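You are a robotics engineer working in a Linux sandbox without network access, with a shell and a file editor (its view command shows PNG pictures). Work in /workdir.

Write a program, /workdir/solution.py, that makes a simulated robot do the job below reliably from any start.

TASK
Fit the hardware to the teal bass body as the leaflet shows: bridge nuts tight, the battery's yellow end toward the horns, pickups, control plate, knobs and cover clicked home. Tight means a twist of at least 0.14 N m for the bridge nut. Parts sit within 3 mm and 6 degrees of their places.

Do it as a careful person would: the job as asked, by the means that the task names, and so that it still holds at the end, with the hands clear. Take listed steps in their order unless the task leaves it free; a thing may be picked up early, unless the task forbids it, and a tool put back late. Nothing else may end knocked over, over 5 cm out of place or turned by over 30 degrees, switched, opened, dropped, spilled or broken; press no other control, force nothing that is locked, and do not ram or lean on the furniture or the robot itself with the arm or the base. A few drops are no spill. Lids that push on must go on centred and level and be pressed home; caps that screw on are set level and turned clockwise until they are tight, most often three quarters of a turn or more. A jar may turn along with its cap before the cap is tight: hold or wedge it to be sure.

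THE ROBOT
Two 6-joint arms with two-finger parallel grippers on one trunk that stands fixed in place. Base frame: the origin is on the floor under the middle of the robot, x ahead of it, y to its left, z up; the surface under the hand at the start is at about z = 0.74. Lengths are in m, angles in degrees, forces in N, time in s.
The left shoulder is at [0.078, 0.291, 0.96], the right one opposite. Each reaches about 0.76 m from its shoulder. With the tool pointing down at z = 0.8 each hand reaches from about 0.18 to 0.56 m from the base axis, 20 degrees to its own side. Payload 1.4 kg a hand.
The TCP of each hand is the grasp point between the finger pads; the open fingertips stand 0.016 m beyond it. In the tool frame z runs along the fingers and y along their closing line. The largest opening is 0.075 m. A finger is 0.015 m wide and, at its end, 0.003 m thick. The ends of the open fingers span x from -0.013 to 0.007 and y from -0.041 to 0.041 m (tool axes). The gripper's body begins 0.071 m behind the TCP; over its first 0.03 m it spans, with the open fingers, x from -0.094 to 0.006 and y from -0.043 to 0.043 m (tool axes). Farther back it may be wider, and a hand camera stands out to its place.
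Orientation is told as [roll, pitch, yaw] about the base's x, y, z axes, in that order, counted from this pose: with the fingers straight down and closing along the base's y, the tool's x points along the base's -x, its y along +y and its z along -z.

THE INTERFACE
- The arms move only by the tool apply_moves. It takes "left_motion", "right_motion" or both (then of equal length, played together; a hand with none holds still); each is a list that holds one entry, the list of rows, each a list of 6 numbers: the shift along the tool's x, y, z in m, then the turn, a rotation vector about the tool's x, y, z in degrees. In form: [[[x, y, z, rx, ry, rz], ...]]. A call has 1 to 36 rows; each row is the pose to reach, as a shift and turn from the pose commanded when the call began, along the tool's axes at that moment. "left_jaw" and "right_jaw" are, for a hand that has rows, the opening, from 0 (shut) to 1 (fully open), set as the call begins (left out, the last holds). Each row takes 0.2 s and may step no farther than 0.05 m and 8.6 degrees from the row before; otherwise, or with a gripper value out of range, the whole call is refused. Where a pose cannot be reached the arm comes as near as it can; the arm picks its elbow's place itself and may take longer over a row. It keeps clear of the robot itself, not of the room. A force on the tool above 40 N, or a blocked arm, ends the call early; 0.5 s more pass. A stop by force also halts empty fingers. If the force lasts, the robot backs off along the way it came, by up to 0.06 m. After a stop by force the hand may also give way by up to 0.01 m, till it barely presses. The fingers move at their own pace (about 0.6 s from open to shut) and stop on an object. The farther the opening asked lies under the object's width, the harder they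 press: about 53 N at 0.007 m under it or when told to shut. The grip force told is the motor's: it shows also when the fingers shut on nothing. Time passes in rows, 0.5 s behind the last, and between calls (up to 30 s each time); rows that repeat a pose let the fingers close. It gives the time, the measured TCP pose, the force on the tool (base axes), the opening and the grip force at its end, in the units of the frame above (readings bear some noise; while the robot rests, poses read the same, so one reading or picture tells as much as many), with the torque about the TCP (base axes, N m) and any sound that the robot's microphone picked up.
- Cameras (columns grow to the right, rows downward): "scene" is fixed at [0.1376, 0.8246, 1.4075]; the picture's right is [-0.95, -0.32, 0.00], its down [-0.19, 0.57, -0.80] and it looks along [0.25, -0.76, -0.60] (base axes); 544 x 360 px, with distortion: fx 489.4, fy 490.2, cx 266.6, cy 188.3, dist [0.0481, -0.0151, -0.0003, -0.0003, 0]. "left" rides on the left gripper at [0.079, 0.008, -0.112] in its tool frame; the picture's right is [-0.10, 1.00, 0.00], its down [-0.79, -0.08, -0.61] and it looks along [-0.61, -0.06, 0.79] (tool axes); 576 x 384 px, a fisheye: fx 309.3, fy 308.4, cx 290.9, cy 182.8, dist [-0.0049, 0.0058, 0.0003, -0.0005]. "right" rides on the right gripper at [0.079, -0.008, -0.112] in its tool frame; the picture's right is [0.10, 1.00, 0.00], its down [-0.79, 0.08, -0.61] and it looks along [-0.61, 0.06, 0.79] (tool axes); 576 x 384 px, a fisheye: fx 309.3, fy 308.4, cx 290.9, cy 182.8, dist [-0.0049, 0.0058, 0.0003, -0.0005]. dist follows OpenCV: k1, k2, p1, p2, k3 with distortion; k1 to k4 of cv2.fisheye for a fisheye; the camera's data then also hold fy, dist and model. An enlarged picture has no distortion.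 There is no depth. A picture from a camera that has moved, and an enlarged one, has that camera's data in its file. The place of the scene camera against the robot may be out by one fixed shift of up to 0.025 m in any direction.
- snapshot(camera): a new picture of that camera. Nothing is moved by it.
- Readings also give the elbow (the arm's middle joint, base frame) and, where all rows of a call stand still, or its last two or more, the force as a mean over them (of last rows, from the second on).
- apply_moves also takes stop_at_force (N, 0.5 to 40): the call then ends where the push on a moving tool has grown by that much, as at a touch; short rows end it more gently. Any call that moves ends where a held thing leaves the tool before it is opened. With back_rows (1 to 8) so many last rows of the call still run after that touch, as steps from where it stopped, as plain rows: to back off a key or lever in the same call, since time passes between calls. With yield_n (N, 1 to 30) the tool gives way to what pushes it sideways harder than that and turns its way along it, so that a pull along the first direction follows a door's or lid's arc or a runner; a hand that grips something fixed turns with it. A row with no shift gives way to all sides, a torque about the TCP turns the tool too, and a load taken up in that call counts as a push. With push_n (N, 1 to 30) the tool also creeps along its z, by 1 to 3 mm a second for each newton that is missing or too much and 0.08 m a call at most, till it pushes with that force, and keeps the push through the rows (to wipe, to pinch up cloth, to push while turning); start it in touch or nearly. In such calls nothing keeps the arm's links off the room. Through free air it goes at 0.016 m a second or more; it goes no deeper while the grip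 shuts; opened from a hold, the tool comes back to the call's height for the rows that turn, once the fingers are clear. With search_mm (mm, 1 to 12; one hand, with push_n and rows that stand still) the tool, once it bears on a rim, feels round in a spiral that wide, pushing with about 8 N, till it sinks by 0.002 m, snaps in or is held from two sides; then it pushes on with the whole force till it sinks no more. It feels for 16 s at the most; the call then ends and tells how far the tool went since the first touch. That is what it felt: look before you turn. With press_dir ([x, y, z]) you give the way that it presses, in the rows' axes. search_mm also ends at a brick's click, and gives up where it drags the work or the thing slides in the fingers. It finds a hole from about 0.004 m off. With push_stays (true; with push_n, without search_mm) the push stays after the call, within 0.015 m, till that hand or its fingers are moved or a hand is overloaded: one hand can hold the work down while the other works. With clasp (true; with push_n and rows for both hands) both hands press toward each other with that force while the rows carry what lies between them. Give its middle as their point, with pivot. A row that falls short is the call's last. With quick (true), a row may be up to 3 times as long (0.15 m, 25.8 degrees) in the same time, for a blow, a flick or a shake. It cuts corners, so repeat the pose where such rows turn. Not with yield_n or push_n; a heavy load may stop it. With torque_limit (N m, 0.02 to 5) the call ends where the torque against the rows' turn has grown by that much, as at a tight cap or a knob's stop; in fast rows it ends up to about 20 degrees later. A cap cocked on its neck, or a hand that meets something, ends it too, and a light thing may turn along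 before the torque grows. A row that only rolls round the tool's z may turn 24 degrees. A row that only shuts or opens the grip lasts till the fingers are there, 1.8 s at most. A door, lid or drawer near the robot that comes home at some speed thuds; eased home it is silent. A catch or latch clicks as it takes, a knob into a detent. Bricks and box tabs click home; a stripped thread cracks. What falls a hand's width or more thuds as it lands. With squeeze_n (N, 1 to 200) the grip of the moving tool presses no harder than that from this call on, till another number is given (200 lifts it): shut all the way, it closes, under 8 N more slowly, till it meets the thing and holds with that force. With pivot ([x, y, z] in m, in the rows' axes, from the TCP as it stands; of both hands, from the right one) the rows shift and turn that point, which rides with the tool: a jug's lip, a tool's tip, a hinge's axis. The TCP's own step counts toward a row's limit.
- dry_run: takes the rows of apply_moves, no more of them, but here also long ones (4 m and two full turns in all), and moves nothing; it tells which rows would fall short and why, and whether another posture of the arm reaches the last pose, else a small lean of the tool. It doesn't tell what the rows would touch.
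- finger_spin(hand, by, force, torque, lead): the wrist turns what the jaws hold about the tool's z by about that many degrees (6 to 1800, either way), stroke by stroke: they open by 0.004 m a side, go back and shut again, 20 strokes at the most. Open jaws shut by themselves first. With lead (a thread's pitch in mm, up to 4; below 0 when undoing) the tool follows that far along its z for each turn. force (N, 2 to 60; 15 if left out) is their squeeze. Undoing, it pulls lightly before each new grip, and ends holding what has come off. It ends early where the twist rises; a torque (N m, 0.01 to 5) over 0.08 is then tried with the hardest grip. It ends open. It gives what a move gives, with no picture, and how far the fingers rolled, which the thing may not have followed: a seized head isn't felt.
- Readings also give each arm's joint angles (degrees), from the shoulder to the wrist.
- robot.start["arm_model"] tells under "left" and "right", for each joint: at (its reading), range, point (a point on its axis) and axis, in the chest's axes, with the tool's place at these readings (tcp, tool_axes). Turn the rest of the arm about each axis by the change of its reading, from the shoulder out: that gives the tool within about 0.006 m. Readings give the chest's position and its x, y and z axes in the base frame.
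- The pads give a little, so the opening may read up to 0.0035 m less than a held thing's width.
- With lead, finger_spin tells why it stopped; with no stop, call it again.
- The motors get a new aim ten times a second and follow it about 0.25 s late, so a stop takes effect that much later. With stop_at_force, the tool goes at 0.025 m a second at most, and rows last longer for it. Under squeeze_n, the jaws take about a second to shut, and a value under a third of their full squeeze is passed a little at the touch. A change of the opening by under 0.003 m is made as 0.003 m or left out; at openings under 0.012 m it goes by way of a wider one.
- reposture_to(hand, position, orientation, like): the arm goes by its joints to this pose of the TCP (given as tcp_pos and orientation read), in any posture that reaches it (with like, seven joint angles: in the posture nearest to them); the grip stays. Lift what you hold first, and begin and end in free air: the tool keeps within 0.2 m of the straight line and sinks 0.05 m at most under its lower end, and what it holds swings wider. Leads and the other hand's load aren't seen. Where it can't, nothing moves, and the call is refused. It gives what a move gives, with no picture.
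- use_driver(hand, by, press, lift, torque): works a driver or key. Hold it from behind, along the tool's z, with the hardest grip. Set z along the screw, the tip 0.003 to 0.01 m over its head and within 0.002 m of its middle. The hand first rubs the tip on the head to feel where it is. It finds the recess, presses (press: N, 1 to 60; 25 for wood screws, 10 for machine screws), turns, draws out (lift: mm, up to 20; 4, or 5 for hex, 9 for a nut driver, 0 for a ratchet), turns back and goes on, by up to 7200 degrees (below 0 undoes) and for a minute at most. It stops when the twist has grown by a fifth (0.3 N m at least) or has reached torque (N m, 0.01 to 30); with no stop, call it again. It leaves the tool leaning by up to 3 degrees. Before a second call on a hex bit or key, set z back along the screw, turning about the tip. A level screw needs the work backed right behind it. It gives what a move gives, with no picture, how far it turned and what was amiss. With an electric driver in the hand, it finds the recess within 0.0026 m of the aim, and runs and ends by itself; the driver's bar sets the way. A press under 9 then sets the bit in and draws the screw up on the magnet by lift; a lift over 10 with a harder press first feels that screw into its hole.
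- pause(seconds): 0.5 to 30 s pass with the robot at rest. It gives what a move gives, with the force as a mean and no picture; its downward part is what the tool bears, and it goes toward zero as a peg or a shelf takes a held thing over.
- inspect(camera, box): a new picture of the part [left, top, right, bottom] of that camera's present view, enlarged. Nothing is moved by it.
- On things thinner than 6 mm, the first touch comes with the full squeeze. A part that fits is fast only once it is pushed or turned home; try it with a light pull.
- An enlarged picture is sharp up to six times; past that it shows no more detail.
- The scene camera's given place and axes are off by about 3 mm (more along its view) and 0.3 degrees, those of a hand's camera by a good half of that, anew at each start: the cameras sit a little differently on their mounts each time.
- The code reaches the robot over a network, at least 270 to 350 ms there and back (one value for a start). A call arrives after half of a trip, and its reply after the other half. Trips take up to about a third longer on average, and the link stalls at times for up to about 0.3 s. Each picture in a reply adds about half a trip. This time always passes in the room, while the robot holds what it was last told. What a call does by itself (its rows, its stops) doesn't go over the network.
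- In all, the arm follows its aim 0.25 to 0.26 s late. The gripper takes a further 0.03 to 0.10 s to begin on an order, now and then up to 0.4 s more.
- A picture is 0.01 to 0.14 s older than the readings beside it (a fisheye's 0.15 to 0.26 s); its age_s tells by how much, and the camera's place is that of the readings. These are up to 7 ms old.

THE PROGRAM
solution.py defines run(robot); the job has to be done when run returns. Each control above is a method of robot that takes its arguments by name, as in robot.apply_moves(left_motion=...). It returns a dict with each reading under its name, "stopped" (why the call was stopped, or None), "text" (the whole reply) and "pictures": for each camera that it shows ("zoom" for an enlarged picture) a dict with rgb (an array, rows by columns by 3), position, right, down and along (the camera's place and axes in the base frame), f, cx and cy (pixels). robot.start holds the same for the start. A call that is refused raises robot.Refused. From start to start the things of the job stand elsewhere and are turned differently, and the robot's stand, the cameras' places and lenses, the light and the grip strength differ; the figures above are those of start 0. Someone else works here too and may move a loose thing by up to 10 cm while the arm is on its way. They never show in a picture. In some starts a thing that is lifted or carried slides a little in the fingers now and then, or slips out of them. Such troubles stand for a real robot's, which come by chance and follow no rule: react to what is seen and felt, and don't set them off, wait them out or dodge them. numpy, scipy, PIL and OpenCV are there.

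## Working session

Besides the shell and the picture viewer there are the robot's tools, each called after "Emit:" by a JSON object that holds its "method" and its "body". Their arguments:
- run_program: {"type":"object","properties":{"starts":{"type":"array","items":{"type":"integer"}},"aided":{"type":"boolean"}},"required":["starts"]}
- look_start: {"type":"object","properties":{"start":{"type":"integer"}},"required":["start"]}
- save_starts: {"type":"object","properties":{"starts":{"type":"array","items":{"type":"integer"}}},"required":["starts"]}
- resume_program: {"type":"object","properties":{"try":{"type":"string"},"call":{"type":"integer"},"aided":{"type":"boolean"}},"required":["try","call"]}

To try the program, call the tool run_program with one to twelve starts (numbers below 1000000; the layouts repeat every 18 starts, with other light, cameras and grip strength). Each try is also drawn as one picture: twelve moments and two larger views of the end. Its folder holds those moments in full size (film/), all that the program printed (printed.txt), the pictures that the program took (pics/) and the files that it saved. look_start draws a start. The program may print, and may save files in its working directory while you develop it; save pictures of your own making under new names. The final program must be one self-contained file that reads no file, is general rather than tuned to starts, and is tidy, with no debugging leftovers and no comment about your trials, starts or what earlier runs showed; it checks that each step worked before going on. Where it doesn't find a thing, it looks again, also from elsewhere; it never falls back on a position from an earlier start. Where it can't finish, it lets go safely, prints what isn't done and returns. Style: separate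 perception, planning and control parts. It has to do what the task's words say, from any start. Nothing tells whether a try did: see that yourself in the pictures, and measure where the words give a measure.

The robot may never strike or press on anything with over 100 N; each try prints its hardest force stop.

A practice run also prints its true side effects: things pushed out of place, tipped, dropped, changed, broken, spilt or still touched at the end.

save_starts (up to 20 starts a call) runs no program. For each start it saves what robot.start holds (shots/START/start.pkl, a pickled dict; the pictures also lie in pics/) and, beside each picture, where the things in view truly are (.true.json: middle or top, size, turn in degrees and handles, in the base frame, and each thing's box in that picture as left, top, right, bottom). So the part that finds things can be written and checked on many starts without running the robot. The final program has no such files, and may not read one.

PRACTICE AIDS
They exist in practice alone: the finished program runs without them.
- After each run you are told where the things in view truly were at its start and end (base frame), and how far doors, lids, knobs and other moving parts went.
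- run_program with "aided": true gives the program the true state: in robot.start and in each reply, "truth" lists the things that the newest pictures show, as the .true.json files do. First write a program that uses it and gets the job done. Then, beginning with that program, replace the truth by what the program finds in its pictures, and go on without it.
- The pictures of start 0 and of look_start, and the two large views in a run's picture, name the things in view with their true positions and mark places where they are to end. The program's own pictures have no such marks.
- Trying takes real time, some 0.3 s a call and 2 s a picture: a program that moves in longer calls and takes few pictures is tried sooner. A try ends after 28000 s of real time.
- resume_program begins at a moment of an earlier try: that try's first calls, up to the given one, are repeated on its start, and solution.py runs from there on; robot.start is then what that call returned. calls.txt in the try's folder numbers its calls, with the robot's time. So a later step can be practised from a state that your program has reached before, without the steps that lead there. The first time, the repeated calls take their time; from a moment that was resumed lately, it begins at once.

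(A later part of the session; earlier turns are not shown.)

```bash
cd /workdir; ls runs | tail -15; wc -l src/*.py
```

```text
054_start160
054_start161
056_start155
057_start126
057_start127
057_start128
057_start129
057_start131
057_start132
057_start133
057_start134
057_start137
057_start138
057_start140
057_start141
    35 src/00_head.py
    97 src/10_geometry.py
    92 src/20_arm.py
   189 src/30_shapes.py
    81 src/40_models.py
   182 src/44_parts.py
   249 src/50_views.py
   237 src/54_body.py
   290 src/56_recognise.py
   195 src/57_spot.py
   256 src/60_terrain.py
   427 src/64_grasps.py
   221 src/70_control.py
   370 src/76_bench.py
   526 src/80_handling.py
    82 src/90_job.py
  3529 total
```

```bash
cd /workdir; cat runs/057_start129/log.txt | cut -c1-220 | head -150
```

```text
misses (1.0 1.9 1.6 3.8 1.4 3.1 2.4 2.9 1.7 1.5 1.1 1.8 1.2 2.0)
CHECKPOINT set_up call 47 t 128.4
  exam broken (570 -285 760) 42 ['battery (567 -300 765) T0 s0.66']
  exam pale (477 -349 760) 37 []
  exam pale (652 -321 760) 34 ['knob (654 -319 762) T1 s0.68']
  exam pale (632 -391 760) 25 ['knob (634 -396 762) T0 s0.66']
  exam pale (479 -393 760) 22 ['control plate (479 -399 756) T78 s0.55']
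  exam pale (377 -444 760) 97 ['slim pickup (383 -443 756) T179 s0.75']
  exam pale (377 -313 760) 79 ['wide pickup (381 -319 768) T0 s0.85']
  exam pale (546 -394 760) 70 ['battery cover (547 -396 758) T0 s0.87']
  exam pale (398 -170 760) 18 []
  exam broken (377 246 760) 131 ['bridge (373 245 758) T0 s0.81']
  exam yellow (276 59 760) 32 ['saddle (272 69 750) T1 s0.65']
  exam pale (291 330 760) 32 ['bridge nut (290 330 759) T1 s0.73']
  exam pale (491 313 760) 31 ['bridge nut (492 314 759) T0 s0.74']
  exam pale (571 280 760) 25 ['saddle (573 279 762) T0 s0.56']
  exam pale (493 213 760) 21 ['saddle (494 213 762) T1 s0.64']
  exam yellow (282 181 760) 19 ['saddle (268 171 750) T0 s0.60']
  exam pale (481 180 760) 8 []
  exam pale (284 -381 760) 19 ['knob (280 -379 750) T0 s0.73']
find 927 missing {} exams 18 [110|658] ['battery (567 -300 765) T0 s0.66', 'knob (654 -319 762) T1 s0.68', 'knob (634 -396 762) T0 s0.66', 'control plate (479 -399 756) T78 s0.55', 'slim pickup (383 -443 756) T179 s0.75'
CHECKPOINT inventory call 111 t 335.1
== wide pickup 0
  study [117|675] wide pickup (382 -318 768) T0 s1.00 n 2 sup 0.84 col 0.97 sure 2.4
  plan [117|679] right  c2.0 r1.4 w36 o47 -15>-15 
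  sight (1.0 -2.3 0.2) 0.7 deg sup 0.83
  held (-0.2 0.3 -0.4 0.2 0.1 0.2) 0.84 w35.5
   aim off (0.5 -0.8 6.9 -0.5 0.3 0.0) z 837.9 held (0.1 -1.2 0.4 0.0 -0.3 0.0) 0.69 seat (0.8 -0.4 0.9) 0.83 0.82
   aim off (-0.9 -1.1 5.4 -0.1 0.1 -0.1) z 836.4 held (-0.1 -0.2 -0.4 0.0 0.1 0.1) 0.68 seat (1.2 -0.7 1.2) 0.84 0.84
   aim off (-0.1 -0.8 -12.0 -0.5 0.4 -0.1) z 818.3 held (-0.1 0.4 -0.3 0.2 0.1 -0.2) 0.80 seat (0.0 0.1 0.8) 0.82 0.82
  measure [146|721] 1.0 col 0.92 [([0.446, 0.03, 0.789], 0)]
   bear 10 (-1.3 -1.3 -1.6) 0.5 deg F (-1 1 10)
   ! [158|733]  ['heard: snap']
   bear 18 (-2.5 -1.1 -4.5) 1.1 deg F (-2 2 18)
  measure [162|739] -0.1 col 0.96 [([0.446, 0.03, 0.788], 0)]
CHECKPOINT wide pickup call 163 t 424.7
== slim pickup 0
  study [174|807] slim pickup (382 -441 756) T179 s1.00 n 3 sup 0.60 col 1.00 sure 2.1
  plan [174|828] right  c19.6 r1.4 w20 o31 -7>-8 rest (409 -299 784)
  sight (2.9 0.0 0.8) 0.9 deg sup 0.83
  held (0.1 -0.9 -1.1 0.0 -0.5 -0.0) 0.77 w19.3
  held (0.3 0.2 1.5 0.2 0.3 0.0) 0.81 w19.3
  plan [192|869] right  c13.3 r1.6 w20 o31 -53>38 rest (360 -286 797)
  sight (0.1 -1.9 1.2) 0.5 deg sup 0.71
  held (-3.0 -0.1 -2.3 -0.4 -2.9 -0.0) 0.66 w19.3
  held (-0.4 0.1 0.2 -0.0 1.1 0.1) 0.79 w19.3
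  plan [209|914] right  c6.6 r2.4 w20 o31 60>-30 
  sight (-1.1 -1.4 0.2) 0.4 deg sup 0.64
  held (-0.3 -0.1 -0.4 0.8 -0.2 0.6) 0.62 w19.3
  FUMBLE at (404 -58 852) body frame (29 -42 60)
  TROUBLE [226|936] practice release
Trying again: practice release.
== slim pickup 0
  exam broken (442 -69 800) 124 []
  exam pale (332 -89 760) 66 []
  exam pale (444 74 800) 52 []
find 133 missing {'slim pickup': 1} exams 21 [249|1022] []
  exam pale (328 -103 760) 166 []
  exam broken (330 -118 760) 143 []
  exam pale (427 -44 800) 102 []
  exam pale (391 -29 800) 89 []
  exam pale (433 -70 800) 80 []
  exam pale (330 -159 760) 62 []
  exam broken (330 -88 760) 54 []
  exam broken (492 -153 800) 40 []
  exam pale (455 127 800) 81 []
  exam broken (507 38 800) 49 []
  exam pale (431 149 800) 42 []
find 1166 missing {'slim pickup': 1} exams 32 [305|1427] []
  study [317|1492] slim pickup (431 -54 804) T12 s1.00 n 3 sup 0.53 col 0.71 sure 1.5
  plan [317|1492] right  c2.0 r1.7 w20 o31 -2>-15 
  sight (1.0 0.2 -1.2) 3.0 deg sup 0.80
  held (-0.2 -1.0 2.0 -0.5 0.2 0.3) 0.74 w19.1
   aim off (-1.7 -1.7 7.3 -0.4 0.6 -0.3) z 839.1 held (0.2 0.8 0.3 0.0 0.1 0.0) 0.83 seat (0.0 -0.1 0.5) 0.83 0.81
   aim off (-0.1 -0.5 6.9 0.0 -0.2 0.1) z 838.7 held (-0.1 -0.6 -0.3 0.1 -0.0 -0.0) 0.81 seat (-0.2 0.0 0.5) 0.83 0.82
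   aim off (-0.2 -0.3 -17.1 -0.5 0.3 -0.2) z 814.4 held (0.0 -0.1 -0.1 0.1 0.1 -0.0) 0.84 seat (-0.2 -1.0 0.5) 0.82 0.80
   bear 10 (-0.6 0.2 -0.5) 0.2 deg F (1 -0 10)
   ! [348|1529]  ['heard: snap']
   bear 18 (-0.1 -1.0 -2.2) 0.4 deg F (-2 -2 16)
  measure [354|1536] 0.4 col 0.76 [([0.446, -0.05, 0.788], 0)]
CHECKPOINT slim pickup call 355 t 922.5
== control plate 0
  study [365|1575] control plate (474 -393 767) T78 s1.00 n 3 sup 0.66 col 1.00 sure 9.0
  plan [365|1584] right  c10.1 r1.5 w22 o33 7>7 rest (362 -312 763)
  sight (1.7 -0.2 1.0) 0.4 deg sup 0.72
  held (0.6 -0.3 0.6 0.1 -0.3 0.7) 0.71 w24.4
  held (0.0 -1.1 1.0 -0.1 -0.2 0.0) 0.70 w24.4
  plan [385|1611] left  c3.8 r3.0 w46 o57 -56>23 
  sight (4.1 -2.6 1.6) 0.5 deg sup 0.74
  TROUBLE [391|1619] the left hand is held up on its way down
Trying again: the left hand is held up on its way down.
== control plate 0
  plan [398|1626] left  c4.1 r3.7 w46 o57 -63>15 
  sight (0.7 0.1 0.2) 0.8 deg sup 0.71
  held (-0.6 0.4 -0.0 -1.5 0.6 -0.7) 0.68 w44.9
  FUMBLE at (382 -33 862) body frame (5 -64 70)
  TROUBLE [409|1642] practice release
Trying again: practice release.
== control plate 0
  exam pale (361 -2 800) 111 ['control plate (355 -1 806) T130 s0.59']
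find 131 missing {} exams 33 [426|1679] ['control plate (355 -1 806) T130 s0.59']
  study [433|1696] control plate (355 -1 808) T133 s1.00 n 2 sup 0.67 col 1.00 sure 9.0
  plan [433|1719] left ROUGH c2.4 r2.4 w35 o55 -6>-6 rest (341 324 778)
  sight (1.2 0.1 -1.0) 1.9 deg sup 0.61
  study [464|1800] control plate (352 312 766) T131 s1.00 n 3 sup 0.54 col 1.00 sure 9.0
  plan [464|1816] left ROUGH c2.4 r2.4 w35 o54 -12>-12 rest (442 311 778)
  sight (-0.9 1.6 -0.1) 0.6 deg sup 0.60
  study [492|1876] control plate (431 300 767) T133 s1.00 n 3 sup 0.60 col 1.00 sure 9.0
  plan [492|1884] left ROUGH c2.4 r2.4 w36 o55 -6>-6 rest (391 325 778)
  sight (1.0 0.1 -0.5) 0.5 deg sup 0.60
  study [520|1949] control plate (382 311 766) T130 s1.00 n 3 sup 0.57 col 1.00 sure 9.0
  plan [520|1955] left ROUGH c2.3 r2.3 w35 o55 -7>-7 rest (406 158 818)
  sight (3.4 1.1 0.1) 0.9 deg sup 0.60
  study [543|1985] control plate (411 145 807) T133 s1.00 n 2 sup 0.64 col 1.00 sure 9.0
  plan [543|2000] left ROUGH c2.4 r2.4 w35 o55 -6>-6 rest (406 158 818)
  sight (-0.1 -0.2 -0.4) 1.7 deg sup 0.65
  study [566|2028] control plate (406 144 807) T133 s1.00 n 2 sup 0.73 col 0.98 sure 9.0
  plan [566|2037] left ROUGH c2.4 r2.4 w35 o54 0>0 rest (406 158 818)
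  sight (-0.5 0.5 -0.5) 0.7 deg sup 0.65
  TROUBLE [581|2054] the control plate does not come to lie as it is needed
Trying again: the control plate does not come to lie as it is needed.
== control plate 0
  study [593|2070] control plate (408 146 806) T131 s1.00 n 2 sup 0.64 col 1.00 sure 9.0
  plan [593|2089] left ROUGH c3.4 r3.4 w35 o55 -43>-43 rest (464 109 818)
  sight (0.9 0.6 -0.1) 0.5 deg sup 0.54
  study [616|2121] control plate (460 96 807) T133 s1.00 n 2 sup 0.66 col 1.00 sure 9.0
  plan [616|2134] left ROUGH c2.4 r2.4 w35 o54 -11>-11 rest (497 278 778)
  sight (-0.2 1.2 -0.6) 0.2 deg sup 0.63
  study [640|2170] control plate (491 263 767) T131 s1.00 n 2 sup 0.53 col 1.00 sure 9.0
  plan [640|2188] left ROUGH c2.5 r2.5 w35 o55 -5>-5 rest (397 315 778)
  sight (0.0 1.4 -0.3) 0.8 deg sup 0.56
  study [663|2244] control plate (397 299 767) T133 s1.00 n 2 sup 0.54 col 0.98 sure 9.0
  plan [663|2265] left ROUGH c2.4 r2.4 w35 o55 -9>-9 rest (382 326 778)
  sight (1.1 1.0 -0.0) 1.3 deg sup 0.57
  study [690|2389] control plate (384 313 767) T133 s1.00 n 3 sup 0.61 col 1.00 sure 9.0
  plan [690|2419] left ROUGH c2.4 r2.4 w35 o55 -4>-4 rest (342 325 778)
  sight (0.4 0.5 -0.3) 1.6 deg sup 0.62
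  study [716|2520] control plate (350 313 767) T133 s1.00 n 3 sup 0.58 col 1.00 sure 9.0
  plan [716|2544] left ROUGH c2.4 r2.4 w35 o55 2>2 rest (342 325 778)
  sight (0.7 0.2 -0.3) 1.6 deg sup 0.60
  TROUBLE [731|2563] the control plate does not come to lie as it is needed
Trying again: the control plate does not come to lie as it is needed.
== control plate 0
  study [746|2627] control plate (349 312 766) T131 s1.00 n 3 sup 0.57 col 1.00 sure 9.0
  plan [746|2639] left ROUGH c3.5 r3.5 w35 o55 -41>-41 rest (455 119 818)
  sight (0.4 0.8 0.1) 0.6 deg sup 0.55
  study [768|2674] control plate (449 108 807) T133 s1.00 n 2 sup 0.64 col 1.00 sure 9.0
  plan [768|2694] left ROUGH c2.4 r2.4 w35 o55 -8>-8 rest (406 326 778)
  sight (0.5 1.1 -0.6) 1.0 deg sup 0.64
  study [795|2779] control plate (410 313 767) T133 s1.00 n 3 sup 0.63 col 0.98 sure 9.0
```

```bash
cd /workdir; cat src/64_grasps.py
```

```text
# ======================================================================================
# Planning: grasps, and the way of a part to its seat
# ======================================================================================

PAD = MM * np.array([(x, 0, z) for z in np.arange(14, -11, -1.3)
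                     for x in np.arange(6.5, -6.9 - 0.715 * (15 - z), -1.3)])
HOVER, WIDE, NARROW, RELEASE = 0.035, 0.011, 0.006, 0.005
OUT_OF_BOUNDS = 20


@dataclass
class Grasps:
    """Poses of the tool in a part's frame, the widths that they hold and how poorly."""
    tool: np.ndarray
    width: np.ndarray
    cost: np.ndarray


@cache
def grasps_of(kind):
    rows = []
    for line, width, points in kind.grips:
        asides = (0, -4, 4) if kind.size < 0.04 else (0,)
        for side, point, bite, aside in product((1, -1), points, (0.5, 3.5, 7, 12), asides):
            start = np.roll(line, 1)
            tools = (frame(np.cross(side * line, start), side * line, start, np.array(point) * MM)
                     @ turn(Y, np.arange(0, 360, 7.5)) @ shift(aside * MM, 0, bite * MM - TIP))
            touch = kind.shape.depth(finger_points(tools, PAD, (width - 1.4) * MM)) > 0
            touch = touch.reshape(len(tools), 2, -1)
            count = touch.sum(2)
            middle = touch @ PAD / np.maximum(count, 1)[..., None]
            spread = np.sqrt((touch * ((PAD - middle[:, :, None]) ** 2).sum(-1)).sum(2)
                             / np.maximum(count, 1)).min(1)
            weight = apply(inverse(tools), kind.middle[None])[:, 0]
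            lever = np.linalg.norm((weight - middle.mean(1))[:, ::2], axis=1)
            hand = np.concatenate([apply(tools, HAND_BLOCK)] + [
                finger_points(tools, np.vstack([FINGER_END, FINGER_ROOT]), (width + more) * MM)
                for more in (1, 9)], 1)
            clear = kind.shape.depth(hand).max(1) < -0.3 * MM
            depth = TIP - np.where(touch, PAD[:, 2], TIP).min(2).max(1)
            cost = ((2.5 * MM + 0.08 * lever) / np.maximum(spread, 1e-5)
                    + 4 * MM / np.maximum(depth, 1e-5))
            for k in np.flatnonzero(clear & (count.min(1) >= 8) & (cost < 3.5)):
                rows.append((tools[k], width * MM, cost[k]))
    return Grasps(*(np.array(column) for column in zip(*rows)))


def upward(tools):
    """The direction along which the fingers can come and go without sweeping sideways.

    It is the steepest one, but for a slant that leads out from under the platform's edge.
    """
    slant = np.clip(0.7 - np.abs(tools[..., 0, 3:] - PLATFORM_FRONT) / 0.05, 0, 0.4)
    line, way = tools[..., :3, 1], Z + slant * X
    return unit(way - line * (line * way).sum(-1, keepdims=True))


def hovering(tools, height=HOVER):
    return shift(upward(tools) * height) @ tools


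def lean_costs(tools):
    lean = angle(tools[..., :3, 2], -Z)
    return (lean / 55) ** 2 + np.maximum(lean - 60, 0) / 8


def stance_costs(terrain, arm, tools, opening):
    """How awkward it is to come down to each pose; infinite if it can't be done.

    Without an arm, only the hand is judged.
    """
    shape, opening = tools.shape[:-2], np.broadcast_to(opening, tools.shape[:-2]).ravel()
    tools = tools.reshape(-1, 4, 4)
    costs = lean_costs(tools) + 3 * np.abs(tools[:, 2, 1])
    fits = (np.abs(tools[:, 2, 1]) < 0.55) & (tools[:, 2, 2] < 0.1)
    for height, margin in ((0, 0), (HOVER, 0.004)):
        poses, keep = hovering(tools[fits], height), np.flatnonzero(fits)
        if arm is None:
            fits[keep] = hand_fits(terrain, poses, opening[keep], margin)
        else:
            q = arm.solve(poses)
            costs[keep] += 2 / np.maximum(arm.slack(q), 1)
            fits[keep] = arm_fits(terrain, arm, q, opening[keep], margin) & (arm.slack(q) > 3)
    costs[fits] += 0.8 * ~hand_fits(terrain, tools[fits], opening[fits], 0.002)
    likeness = sum((np.linalg.norm((tools - pose)[:, :3, 3], axis=1) < 0.03)
                   * np.exp(-2 * ((tools - pose)[:, :3, :3] ** 2).sum((1, 2)))
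                   for pose in terrain.shunned)
    return np.where(fits, costs + 3 * np.minimum(likeness, 3), np.inf).reshape(shape)


def approach(terrain, arm, tool, opening, load=None, least=HOVER):
    """The angles at the lowest pose over this one to which the hand can safely travel."""
    q = arm.solve(np.array([hovering(tool, least + more) for more in np.arange(0, 0.05, 0.008)]))
    fits = [arm_fits(terrain, arm, q, opening, margin, load) for margin in (0.008, 0.004)]
    return q[np.argmax(np.sum(fits, 0))]


def cheapest(costs, tools):
    """The least cost along the first axis, and the tool's pose that goes with it."""
    best, index = costs.argmin(0), np.arange(costs.shape[1])
    return costs[best, index], tools[best, index]


def best_stances(terrain, arm, kind, pose, spare):
    """For each grasp of a part in this pose or a twin of it, the least cost and the tool's pose."""
    grasps = grasps_of(kind)
    tools = pose @ kind.twins[:, None] @ grasps.tool
    return cheapest(stance_costs(terrain, arm, tools, grasps.width + spare), tools)


class Rest:
    """A part lying on one of its faces on open ground at the origin, and each grasp's costs there.

    It can be set down tipped about the closing line, as long as it falls onto that face. A part
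    that only lies flat is turned over so: stood on its end and left to topple.
    """

    def __init__(self, kind, up):
        grasps, hull = grasps_of(kind), kind.shape.hull - kind.middle
        self.pose = lay_down(kind, swing(up, Z), np.zeros(3))
        ground = Terrain.flat(0)
        self.take_cost, self.take = best_stances(ground, None, kind, self.pose, WIDE)

        def heights(attitudes):
            return -(attitudes[..., 2, :3] @ hull.T).min(-1)

        tips = np.arange(1, 46.0)
        rising = np.diff(heights(turn(np.array([X, -X, Y, -Y])[:, None], tips) @ self.pose)) > 0
        self.unsteadiness = 0.0 if kind.round else 12 / (1 + np.cumprod(rising, 1).sum(1).min())
        tools = self.pose @ kind.twins[:, None] @ grasps.tool
        poses = self.pose @ kind.twins[(10 * np.abs(tools[..., 2, 1]) + tools[..., 2, 2]).argmin(0)]
        lines, costs, tools = (poses @ grasps.tool)[:, :3, 1], [], []
        flat = all(abs(face[2]) == 1 for face in kind.faces)
        for tip in (0, -4, 4, -8, 8, -15, 15) + flat * (-60, 60, -67, 67, -74, 74):
            far, farther = (heights(turn(lines, share * np.clip(tip, -38, 38)) @ poses)
                            for share in (2, 2.2))
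            tipped = turn(lines, tip) @ poses
            feet = kind.shape.hull[apply(tipped, kind.shape.hull)[..., 2].argmin(1), None]
            move = (apply(poses, feet) * [1, 1, 0] - apply(tipped, feet))[:, 0]
            tools.append(shift(move) @ tipped @ grasps.tool)
            cost = (stance_costs(ground, None, tools[-1], grasps.width + WIDE)
                    + max(abs(tip) / 10, abs(tip) / 4 - 3))
            costs.append(np.where(farther >= far, cost + self.unsteadiness, np.inf))
        self.put_cost, self.put = cheapest(np.array(costs), np.array(tools))


@cache
def rests_of(kind):
    return [Rest(kind, up) for up in kind.faces]


def resting_places(terrain, kind, pose, count=4):
    """Frames in which the part, posed so, lies well supported and clear of everything.

    For each heading there are some on either side of the mat and some on the body, spread out,
    with much room about them and in easy reach.
    """
    skin = apply(pose, np.vstack([kind.shape.hull, kind.shape.skin]))
    feet = skin[skin[:, 2] < 0.001] * 1.1 + 0.003 * unit(skin[skin[:, 2] < 0.001])
    places = []
    for height, sides in ((MAT_TOP, (1, -1)), (BODY_TOP, (0,))):
        room = terrain.level_room(height)[::6, ::6]
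        spots, room = Terrain.GRID.points(height)[::6, ::6][room > 0.016], room[room > 0.016]
        worth = np.minimum(room, 0.06) - 0.15 * np.hypot(spots[:, 0] - 0.38, 0.4 * spots[:, 1])
        for tries in shift(spots) @ turns(24)[:, None]:
            fits = (terrain.height(apply(tries, skin[::3]), 0.01) < height + 0.001).all(1)
            fits[fits] = (terrain.height(apply(tries[fits], feet)) > height - 0.001).all(1)
            for side in sides:
                left = fits & (side * spots[:, 1] >= 0)
                for _ in range(count):
                    if left.any():
                        best = np.flatnonzero(left)[worth[left].argmax()]
                        left &= np.linalg.norm(spots - spots[best], axis=1) > 0.06
                        places.append(tries[best])
    return np.array(places).reshape(-1, 4, 4)


@dataclass
class Carry:
    """Take a part with the tool at one pose and bring it to another, where it then lies so.

    The risk is that of the taking. A rough carry only pinches the part, whatever its faces.
    """
    cost: float
    risk: float
    hand: str
    grasp: np.ndarray
    width: float
    opening: float
    pick: np.ndarray
    place: np.ndarray
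    rest: np.ndarray = None
    rough: bool = False


def flattened(kind, pose):
    """The rotation that would put a part onto the face that it is nearest to lying on."""
    ups = (pose @ kind.twins)[:, :3, :3] @ np.transpose(kind.faces)
    return swing(max(np.swapaxes(ups, 1, 2).reshape(-1, 3), key=lambda up: up[2]), Z)


def pick_stances(terrain, arm, part):
    """For each grasp of a part as it lies: the least cost, the tool's pose and the opening."""
    grasps = grasps_of(part.kind)
    openings = np.minimum(grasps.width + [[WIDE], [NARROW]], OPEN)
    costs, tools = map(np.array, zip(*(
        best_stances(terrain, arm, part.kind, part.pose, opening - grasps.width)
        for opening in openings)))
    costs = costs + grasps.cost + [[0], [1]]
    return *cheapest(costs, tools), cheapest(costs, openings)[1]


def seat_stances(terrain, arm, kind, seat):
    """For each grasp, the cost of putting the part into its seat, and the tool's pose when home."""
    raised = shift(0, 0, kind.let_go * MM)
    costs, tools = best_stances(terrain, arm, kind, raised @ seat, RELEASE)
    tools, fits = inverse(raised) @ tools, np.isfinite(costs)
    costs[fits] += 0.4 * ~hand_fits(terrain, tools[fits], grasps_of(kind).width[fits] + RELEASE)
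    if kind.clicks:
        points = np.tile(apply(seat, kind.middle), (fits.sum(), 1))
        costs[fits] += 0.4 * ~can_press(arm, tools[fits], points)
    slant = angle(apply(tools, CAMERA_STALK[:1])[:, 0] - seat[:3, 3], Z)
    costs += (np.maximum(slant - 42, 0) / 12) ** 2 + (grasps_of(kind).width > 0.055)
    return 1.5 * costs, tools


def plan_carry(terrain, arms, part, seat, extra=3.0, choice=24):
    """The first carry on the part's best way to its seat; each further one costs so much extra.

    Where no grasp serves both ends, the part is set down in between, to be taken anew.
    """
    kind, grasps, hands = part.kind, grasps_of(part.kind), list(arms)
    seat_cost, seat_tool = map(np.array, zip(*(seat_stances(terrain, arms[hand], kind, seat)
                                               for hand in hands)))
    pick_cost, pick_tool, opening = map(np.array, zip(*(
        pick_stances(terrain, arms[hand], part) for hand in hands)))

    def carry(cost, h, g, place, rest=None):
        return Carry(cost, pick_cost[h, g], hands[h], grasps.tool[g], grasps.width[g],
                     opening[h, g], pick_tool[h, g], place, rest)

    def shortlist(costs):
        order = np.argsort(costs, axis=1)[:, :choice]
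        return [(h, row[np.isfinite(costs[h, row])]) for h, row in enumerate(order)]

    if not np.isfinite(pick_cost.min() + seat_cost.min()):
        return None
    h, g = np.unravel_index((pick_cost + seat_cost).argmin(), pick_cost.shape)
    best = carry((pick_cost + seat_cost)[h, g], h, g, seat_tool[h, g])
    if best.cost <= pick_cost.min() + seat_cost.min() + extra + 1:
        return best

    rests, onward = rests_of(kind), seat_cost
    for _ in range(3):
        for rest in rests:
            remaining = (rest.take_cost + grasps.cost + onward).min() + extra
            onward = np.minimum(onward, rest.put_cost + remaining + 2)
    for rest in rests:
        places = resting_places(terrain, kind, rest.pose)
        second = np.full(len(places), np.inf)
        for h, gs in shortlist(rest.take_cost + grasps.cost + onward):
            costs = stance_costs(terrain, arms[hands[h]], places[:, None] @ rest.take[gs],
                                 grasps.width[gs] + WIDE) + grasps.cost[gs] + onward[h, gs]
            second = np.minimum(second, costs.min(1, initial=np.inf) + extra)
        unmoved = (np.linalg.norm((places[:, :3, 3] - part.centre)[:, :2], axis=1) / 0.08
                   + kind.turn_between(places @ rest.pose, part.pose) / 60)
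        second += 3 * np.exp(-unmoved ** 2)
        places, second = places[np.isfinite(second)], second[np.isfinite(second)]
        for h, gs in shortlist(pick_cost + rest.put_cost):
            tools = places[:, None] @ rest.put[gs]
            costs = (stance_costs(terrain, arms[hands[h]], tools, grasps.width[gs] + WIDE)
                     + pick_cost[h, gs] + rest.put_cost[gs] - lean_costs(rest.put[gs])
                     + second[:, None])
            if costs.size and costs.min() < best.cost:
                n, k = np.unravel_index(costs.argmin(), costs.shape)
                best = carry(costs[n, k], h, gs[k], tools[n, k], places[n] @ rest.pose)
    return best if np.isfinite(best.cost) else None


def pinch_contacts(part, tools):
    """For pads that close on a part from each pose: the middle, the width and how poor the hold."""
    points = np.vstack([part.kind.shape.point, part.kind.shape.skin])
    local = (inverse(tools) @ part.pose).astype(np.float32)
    x, y, z = np.moveaxis(apply(local, points[::1 + len(points) // 500].astype(np.float32)), -1, 0)
    inside = np.minimum(np.minimum(0.015 - z, 0.007 - x), 0.81 * (x + 0.0176 - 0.715 * z))
    sides = [[np.where(inside > rim, side * y, -1).max(1) for side in (1, -1)]
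             for rim in (0, -0.0025, 0.0025)]
    width, loose, tight = np.sum(sides, 1)
    touches = [(inside > 0) & (side * y > far[:, None] - 0.0012)
               for side, far in zip((1, -1), sides[0])]
    one, other = (np.stack([(touch * x).sum(1), (touch * z).sum(1)], -1)
                  / np.maximum(touch.sum(1), 1)[:, None] for touch in touches)
    skew = np.linalg.norm(one - other, axis=1) / np.maximum(width, MM)
    weight = apply(local, part.kind.middle[None])[:, 0, ::2]
    cost = ((loose - tight) / 0.003 + (skew / 0.35) ** 2
            + np.linalg.norm((one + other) / 2 - weight, axis=1) / 0.008)
    return (sides[0][0] - sides[0][1]) / 2, width + MM, np.where(width > 0.008, cost, np.inf)


def lenient_costs(terrain, arm, tools, openings):
    """Stance costs that grow with how far a pose would have to go up and ahead to be feasible."""
    costs = np.full(len(tools), np.inf)
    for leeway in (0, 1.5, 3, 6, 12):
        left = np.isinf(costs)
        costs[left] = OUT_OF_BOUNDS * leeway + stance_costs(
            terrain, arm, shift(leeway * MM * (X + Z)) @ tools[left], openings[left])
    return costs


def pinches(terrain, hand, arm, part, rng):
    """Rough carries as far as the taking goes, found by trying at random; the best come first.

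    A try is a yaw, roll and pitch, a shift aside and inward, and the room at each finger (mm).
    """
    low, high = np.array([(-999, -35, -60, -8, -8, 3, 3), (999, 35, 60, 14, 12, 10, 10)])
    tries = rng.uniform(low, high, (40000, 7))
    tries[:, 1:3] *= rng.random((len(tries), 2)) ** 0.7
    around = terrain.plus([(part.kind.shape, part.pose)])
    for scatter in (1.0, 0.8, 0.6, 0.4, 0.0):
        yaw, roll, pitch, aside, bite = tries.T[:5]
        tools = (shift(part.centre) @ turn(Z, yaw) @ turn(X, roll) @ turn(Y, pitch) @ DOWN
                 @ shift(aside * MM, 0, bite * MM - TIP))
        keep = arm.slack(arm.solve(tools)) > 3
        tries, tools, room = tries[keep], tools[keep], tries[keep, 5:] * MM
        if not keep.any():
            return []
        middle, width, risks = map(np.concatenate, zip(*(
            pinch_contacts(part, batch) for batch in np.array_split(tools, 10))))
        tools, openings = tools @ shift(0, middle, 0), width + room.sum(1)
        picks = tools @ shift(0, (room[:, 0] - room[:, 1]) / 2, 0)
        risks = np.where((risks < 5) & (openings < OPEN), risks + 1 + 0.002 * (1 / room).sum(1),
                         np.inf)
        keep = np.isfinite(risks)
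        risks[keep] += lenient_costs(around, arm, picks[keep], openings[keep])
        best = [k for k in np.argsort(risks)[:40] if np.isfinite(risks[k])]
        if not best:
            return []
        tries = np.repeat(tries[best], 4000 // len(best), 0)
        tries = np.clip(tries + scatter * rng.normal(0, (8, 4, 5, 2, 1.5, 1.5, 1.5), tries.shape),
                        low, high)
    return [Carry(risks[k], risks[k], hand, inverse(part.pose) @ tools[k], width[k], openings[k],
                  picks[k], None, rough=True) for k in best[:10] if risks[k] < OUT_OF_BOUNDS]


def plan_pinch(terrain, arms, part, rng):
    """A rough carry that sets a part which lies awkwardly down in the open, as it lay."""
    kind = part.kind
    options = [carry for hand, arm in arms.items()
               for carry in pinches(terrain, hand, arm, part, rng)]
    lying = lay_down(kind, flattened(kind, part.pose) @ spin(part.pose), np.zeros(3))
    places = resting_places(terrain, kind, lying)
    foot = shift(*-part.centre[:2], -part.hull[:, 2].min()) @ part.pose
    for carry, drop in product(sorted(options, key=lambda carry: carry.risk), (0.001, 0.005, 0.01)):
        tools = places @ shift(0, 0, drop) @ foot @ carry.grasp
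        costs = stance_costs(terrain, arms[carry.hand], tools, min(carry.width + WIDE, OPEN))
        if np.isfinite(costs).any():
            return replace(carry, place=tools[costs.argmin()], rest=places[costs.argmin()] @ lying)
    return None


def hooked(seat, corner, aside, height, tipped=1):
    """The cover over its box with a corner tipped down, so far outside and so high (mm)."""
    x, y = corner
    inner = MM * np.array([28.6 * x, 13 * y, 0])
    return (seat @ shift(inner + MM * np.array([aside * x, aside * y, height]))
            @ turn([-8 * y, 5 * x, 0], tipped) @ shift(-inner))


def hooking_corners(terrain, arm, seat, grip, opening):
    """The corners by which the held cover can be hooked on, the easiest first."""
    corners = np.array(list(product((1, -1), repeat=2)))
    costs = stance_costs(terrain, arm, np.array([hooked(seat, corner, 5, 12) for corner in corners])
                         @ inverse(grip), opening)
    return corners[np.argsort(costs)[:np.isfinite(costs).sum()]]


def fingertips_at(points):
    """Poses of the tool that set the closed fingers down on one of the points, and on which."""
    leans = (turns(24)[:, None] @ turn(Y, np.arange(-60, 46, 7.5)) @ DOWN).reshape(-1, 4, 4)
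    corner = shift(0.007 * np.sign(leans[:, 2, 0].round(2)), 0, -TIP)
    tools = shift(points)[:, None] @ leans @ corner
    return tools.reshape(-1, 4, 4), np.repeat(points, len(leans), 0)


@dataclass
class Drag:
    """Press on a point of a part with the tool at this pose, and slide both by the move."""
    risk: float
    hand: str
    pick: np.ndarray
    point: np.ndarray
    move: np.ndarray
    opening: float = 0.024


def plan_drag(terrain, arms, part):
    """The best drag of a part over even ground to where it can be taken."""
    kind, best = part.kind, None
    tops = part.centre + 0.004 * np.array([0 * X, X, -X, Y, -Y])
    tops[:, 2] = Terrain.flat(0).plus([(kind.shape, part.pose)]).height(tops)
    tools, tops = fingertips_at(tops[tops[:, 2] > part.centre[2]])
    stances = {hand: stance_costs(terrain, arm, shift(0, 0, MM) @ tools, Drag.opening)
               + np.linalg.norm((tops - part.centre)[:, :2], axis=1) / 0.004
               for hand, arm in arms.items()}
    skin, floor = apply(part.pose, kind.shape.skin), part.hull[:, 2].min()
    sunk = np.maximum(terrain.height(skin) - skin[:, 2], 0)
    for direction in turns(16)[:, :3, 0]:
        for length in np.arange(0.005, 0.121, 0.005):
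            move = length * direction
            ring = part.centre + move + layers(circle(0.012, sides=8), 0)
            if ((terrain.height(skin + move) - skin[:, 2] > sunk.max() + 0.002).any()
                    or (terrain.height(ring) < floor - 0.003).any()):
                break
            if round(length / 0.005) not in (3, 6, 10, 16, 24):
                continue
            moved = Part(kind, lay_down(kind, flattened(kind, part.pose) @ spin(part.pose),
                                        np.r_[(part.centre + move)[:2], floor]))
            after = min(pick_stances(terrain, arm, moved)[0].min() for arm in arms.values())
            for hand, costs in stances.items():
                keep = np.flatnonzero(np.isfinite(costs) & np.isfinite(after))
                ways = shift(np.outer((0.33, 0.67, 1), move) + MM * Z)[:, None] @ tools[keep]
                risks = np.maximum(stance_costs(terrain, arms[hand], ways, 0.0).max(0), costs[keep])
                risks += after + 3 + length / 0.1
                if len(keep) and risks.min() < (best.risk if best else np.inf):
                    k = keep[risks.argmin()]
                    best = Drag(risks.min(), hand, tools[k], tops[k], move)
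    return best
```

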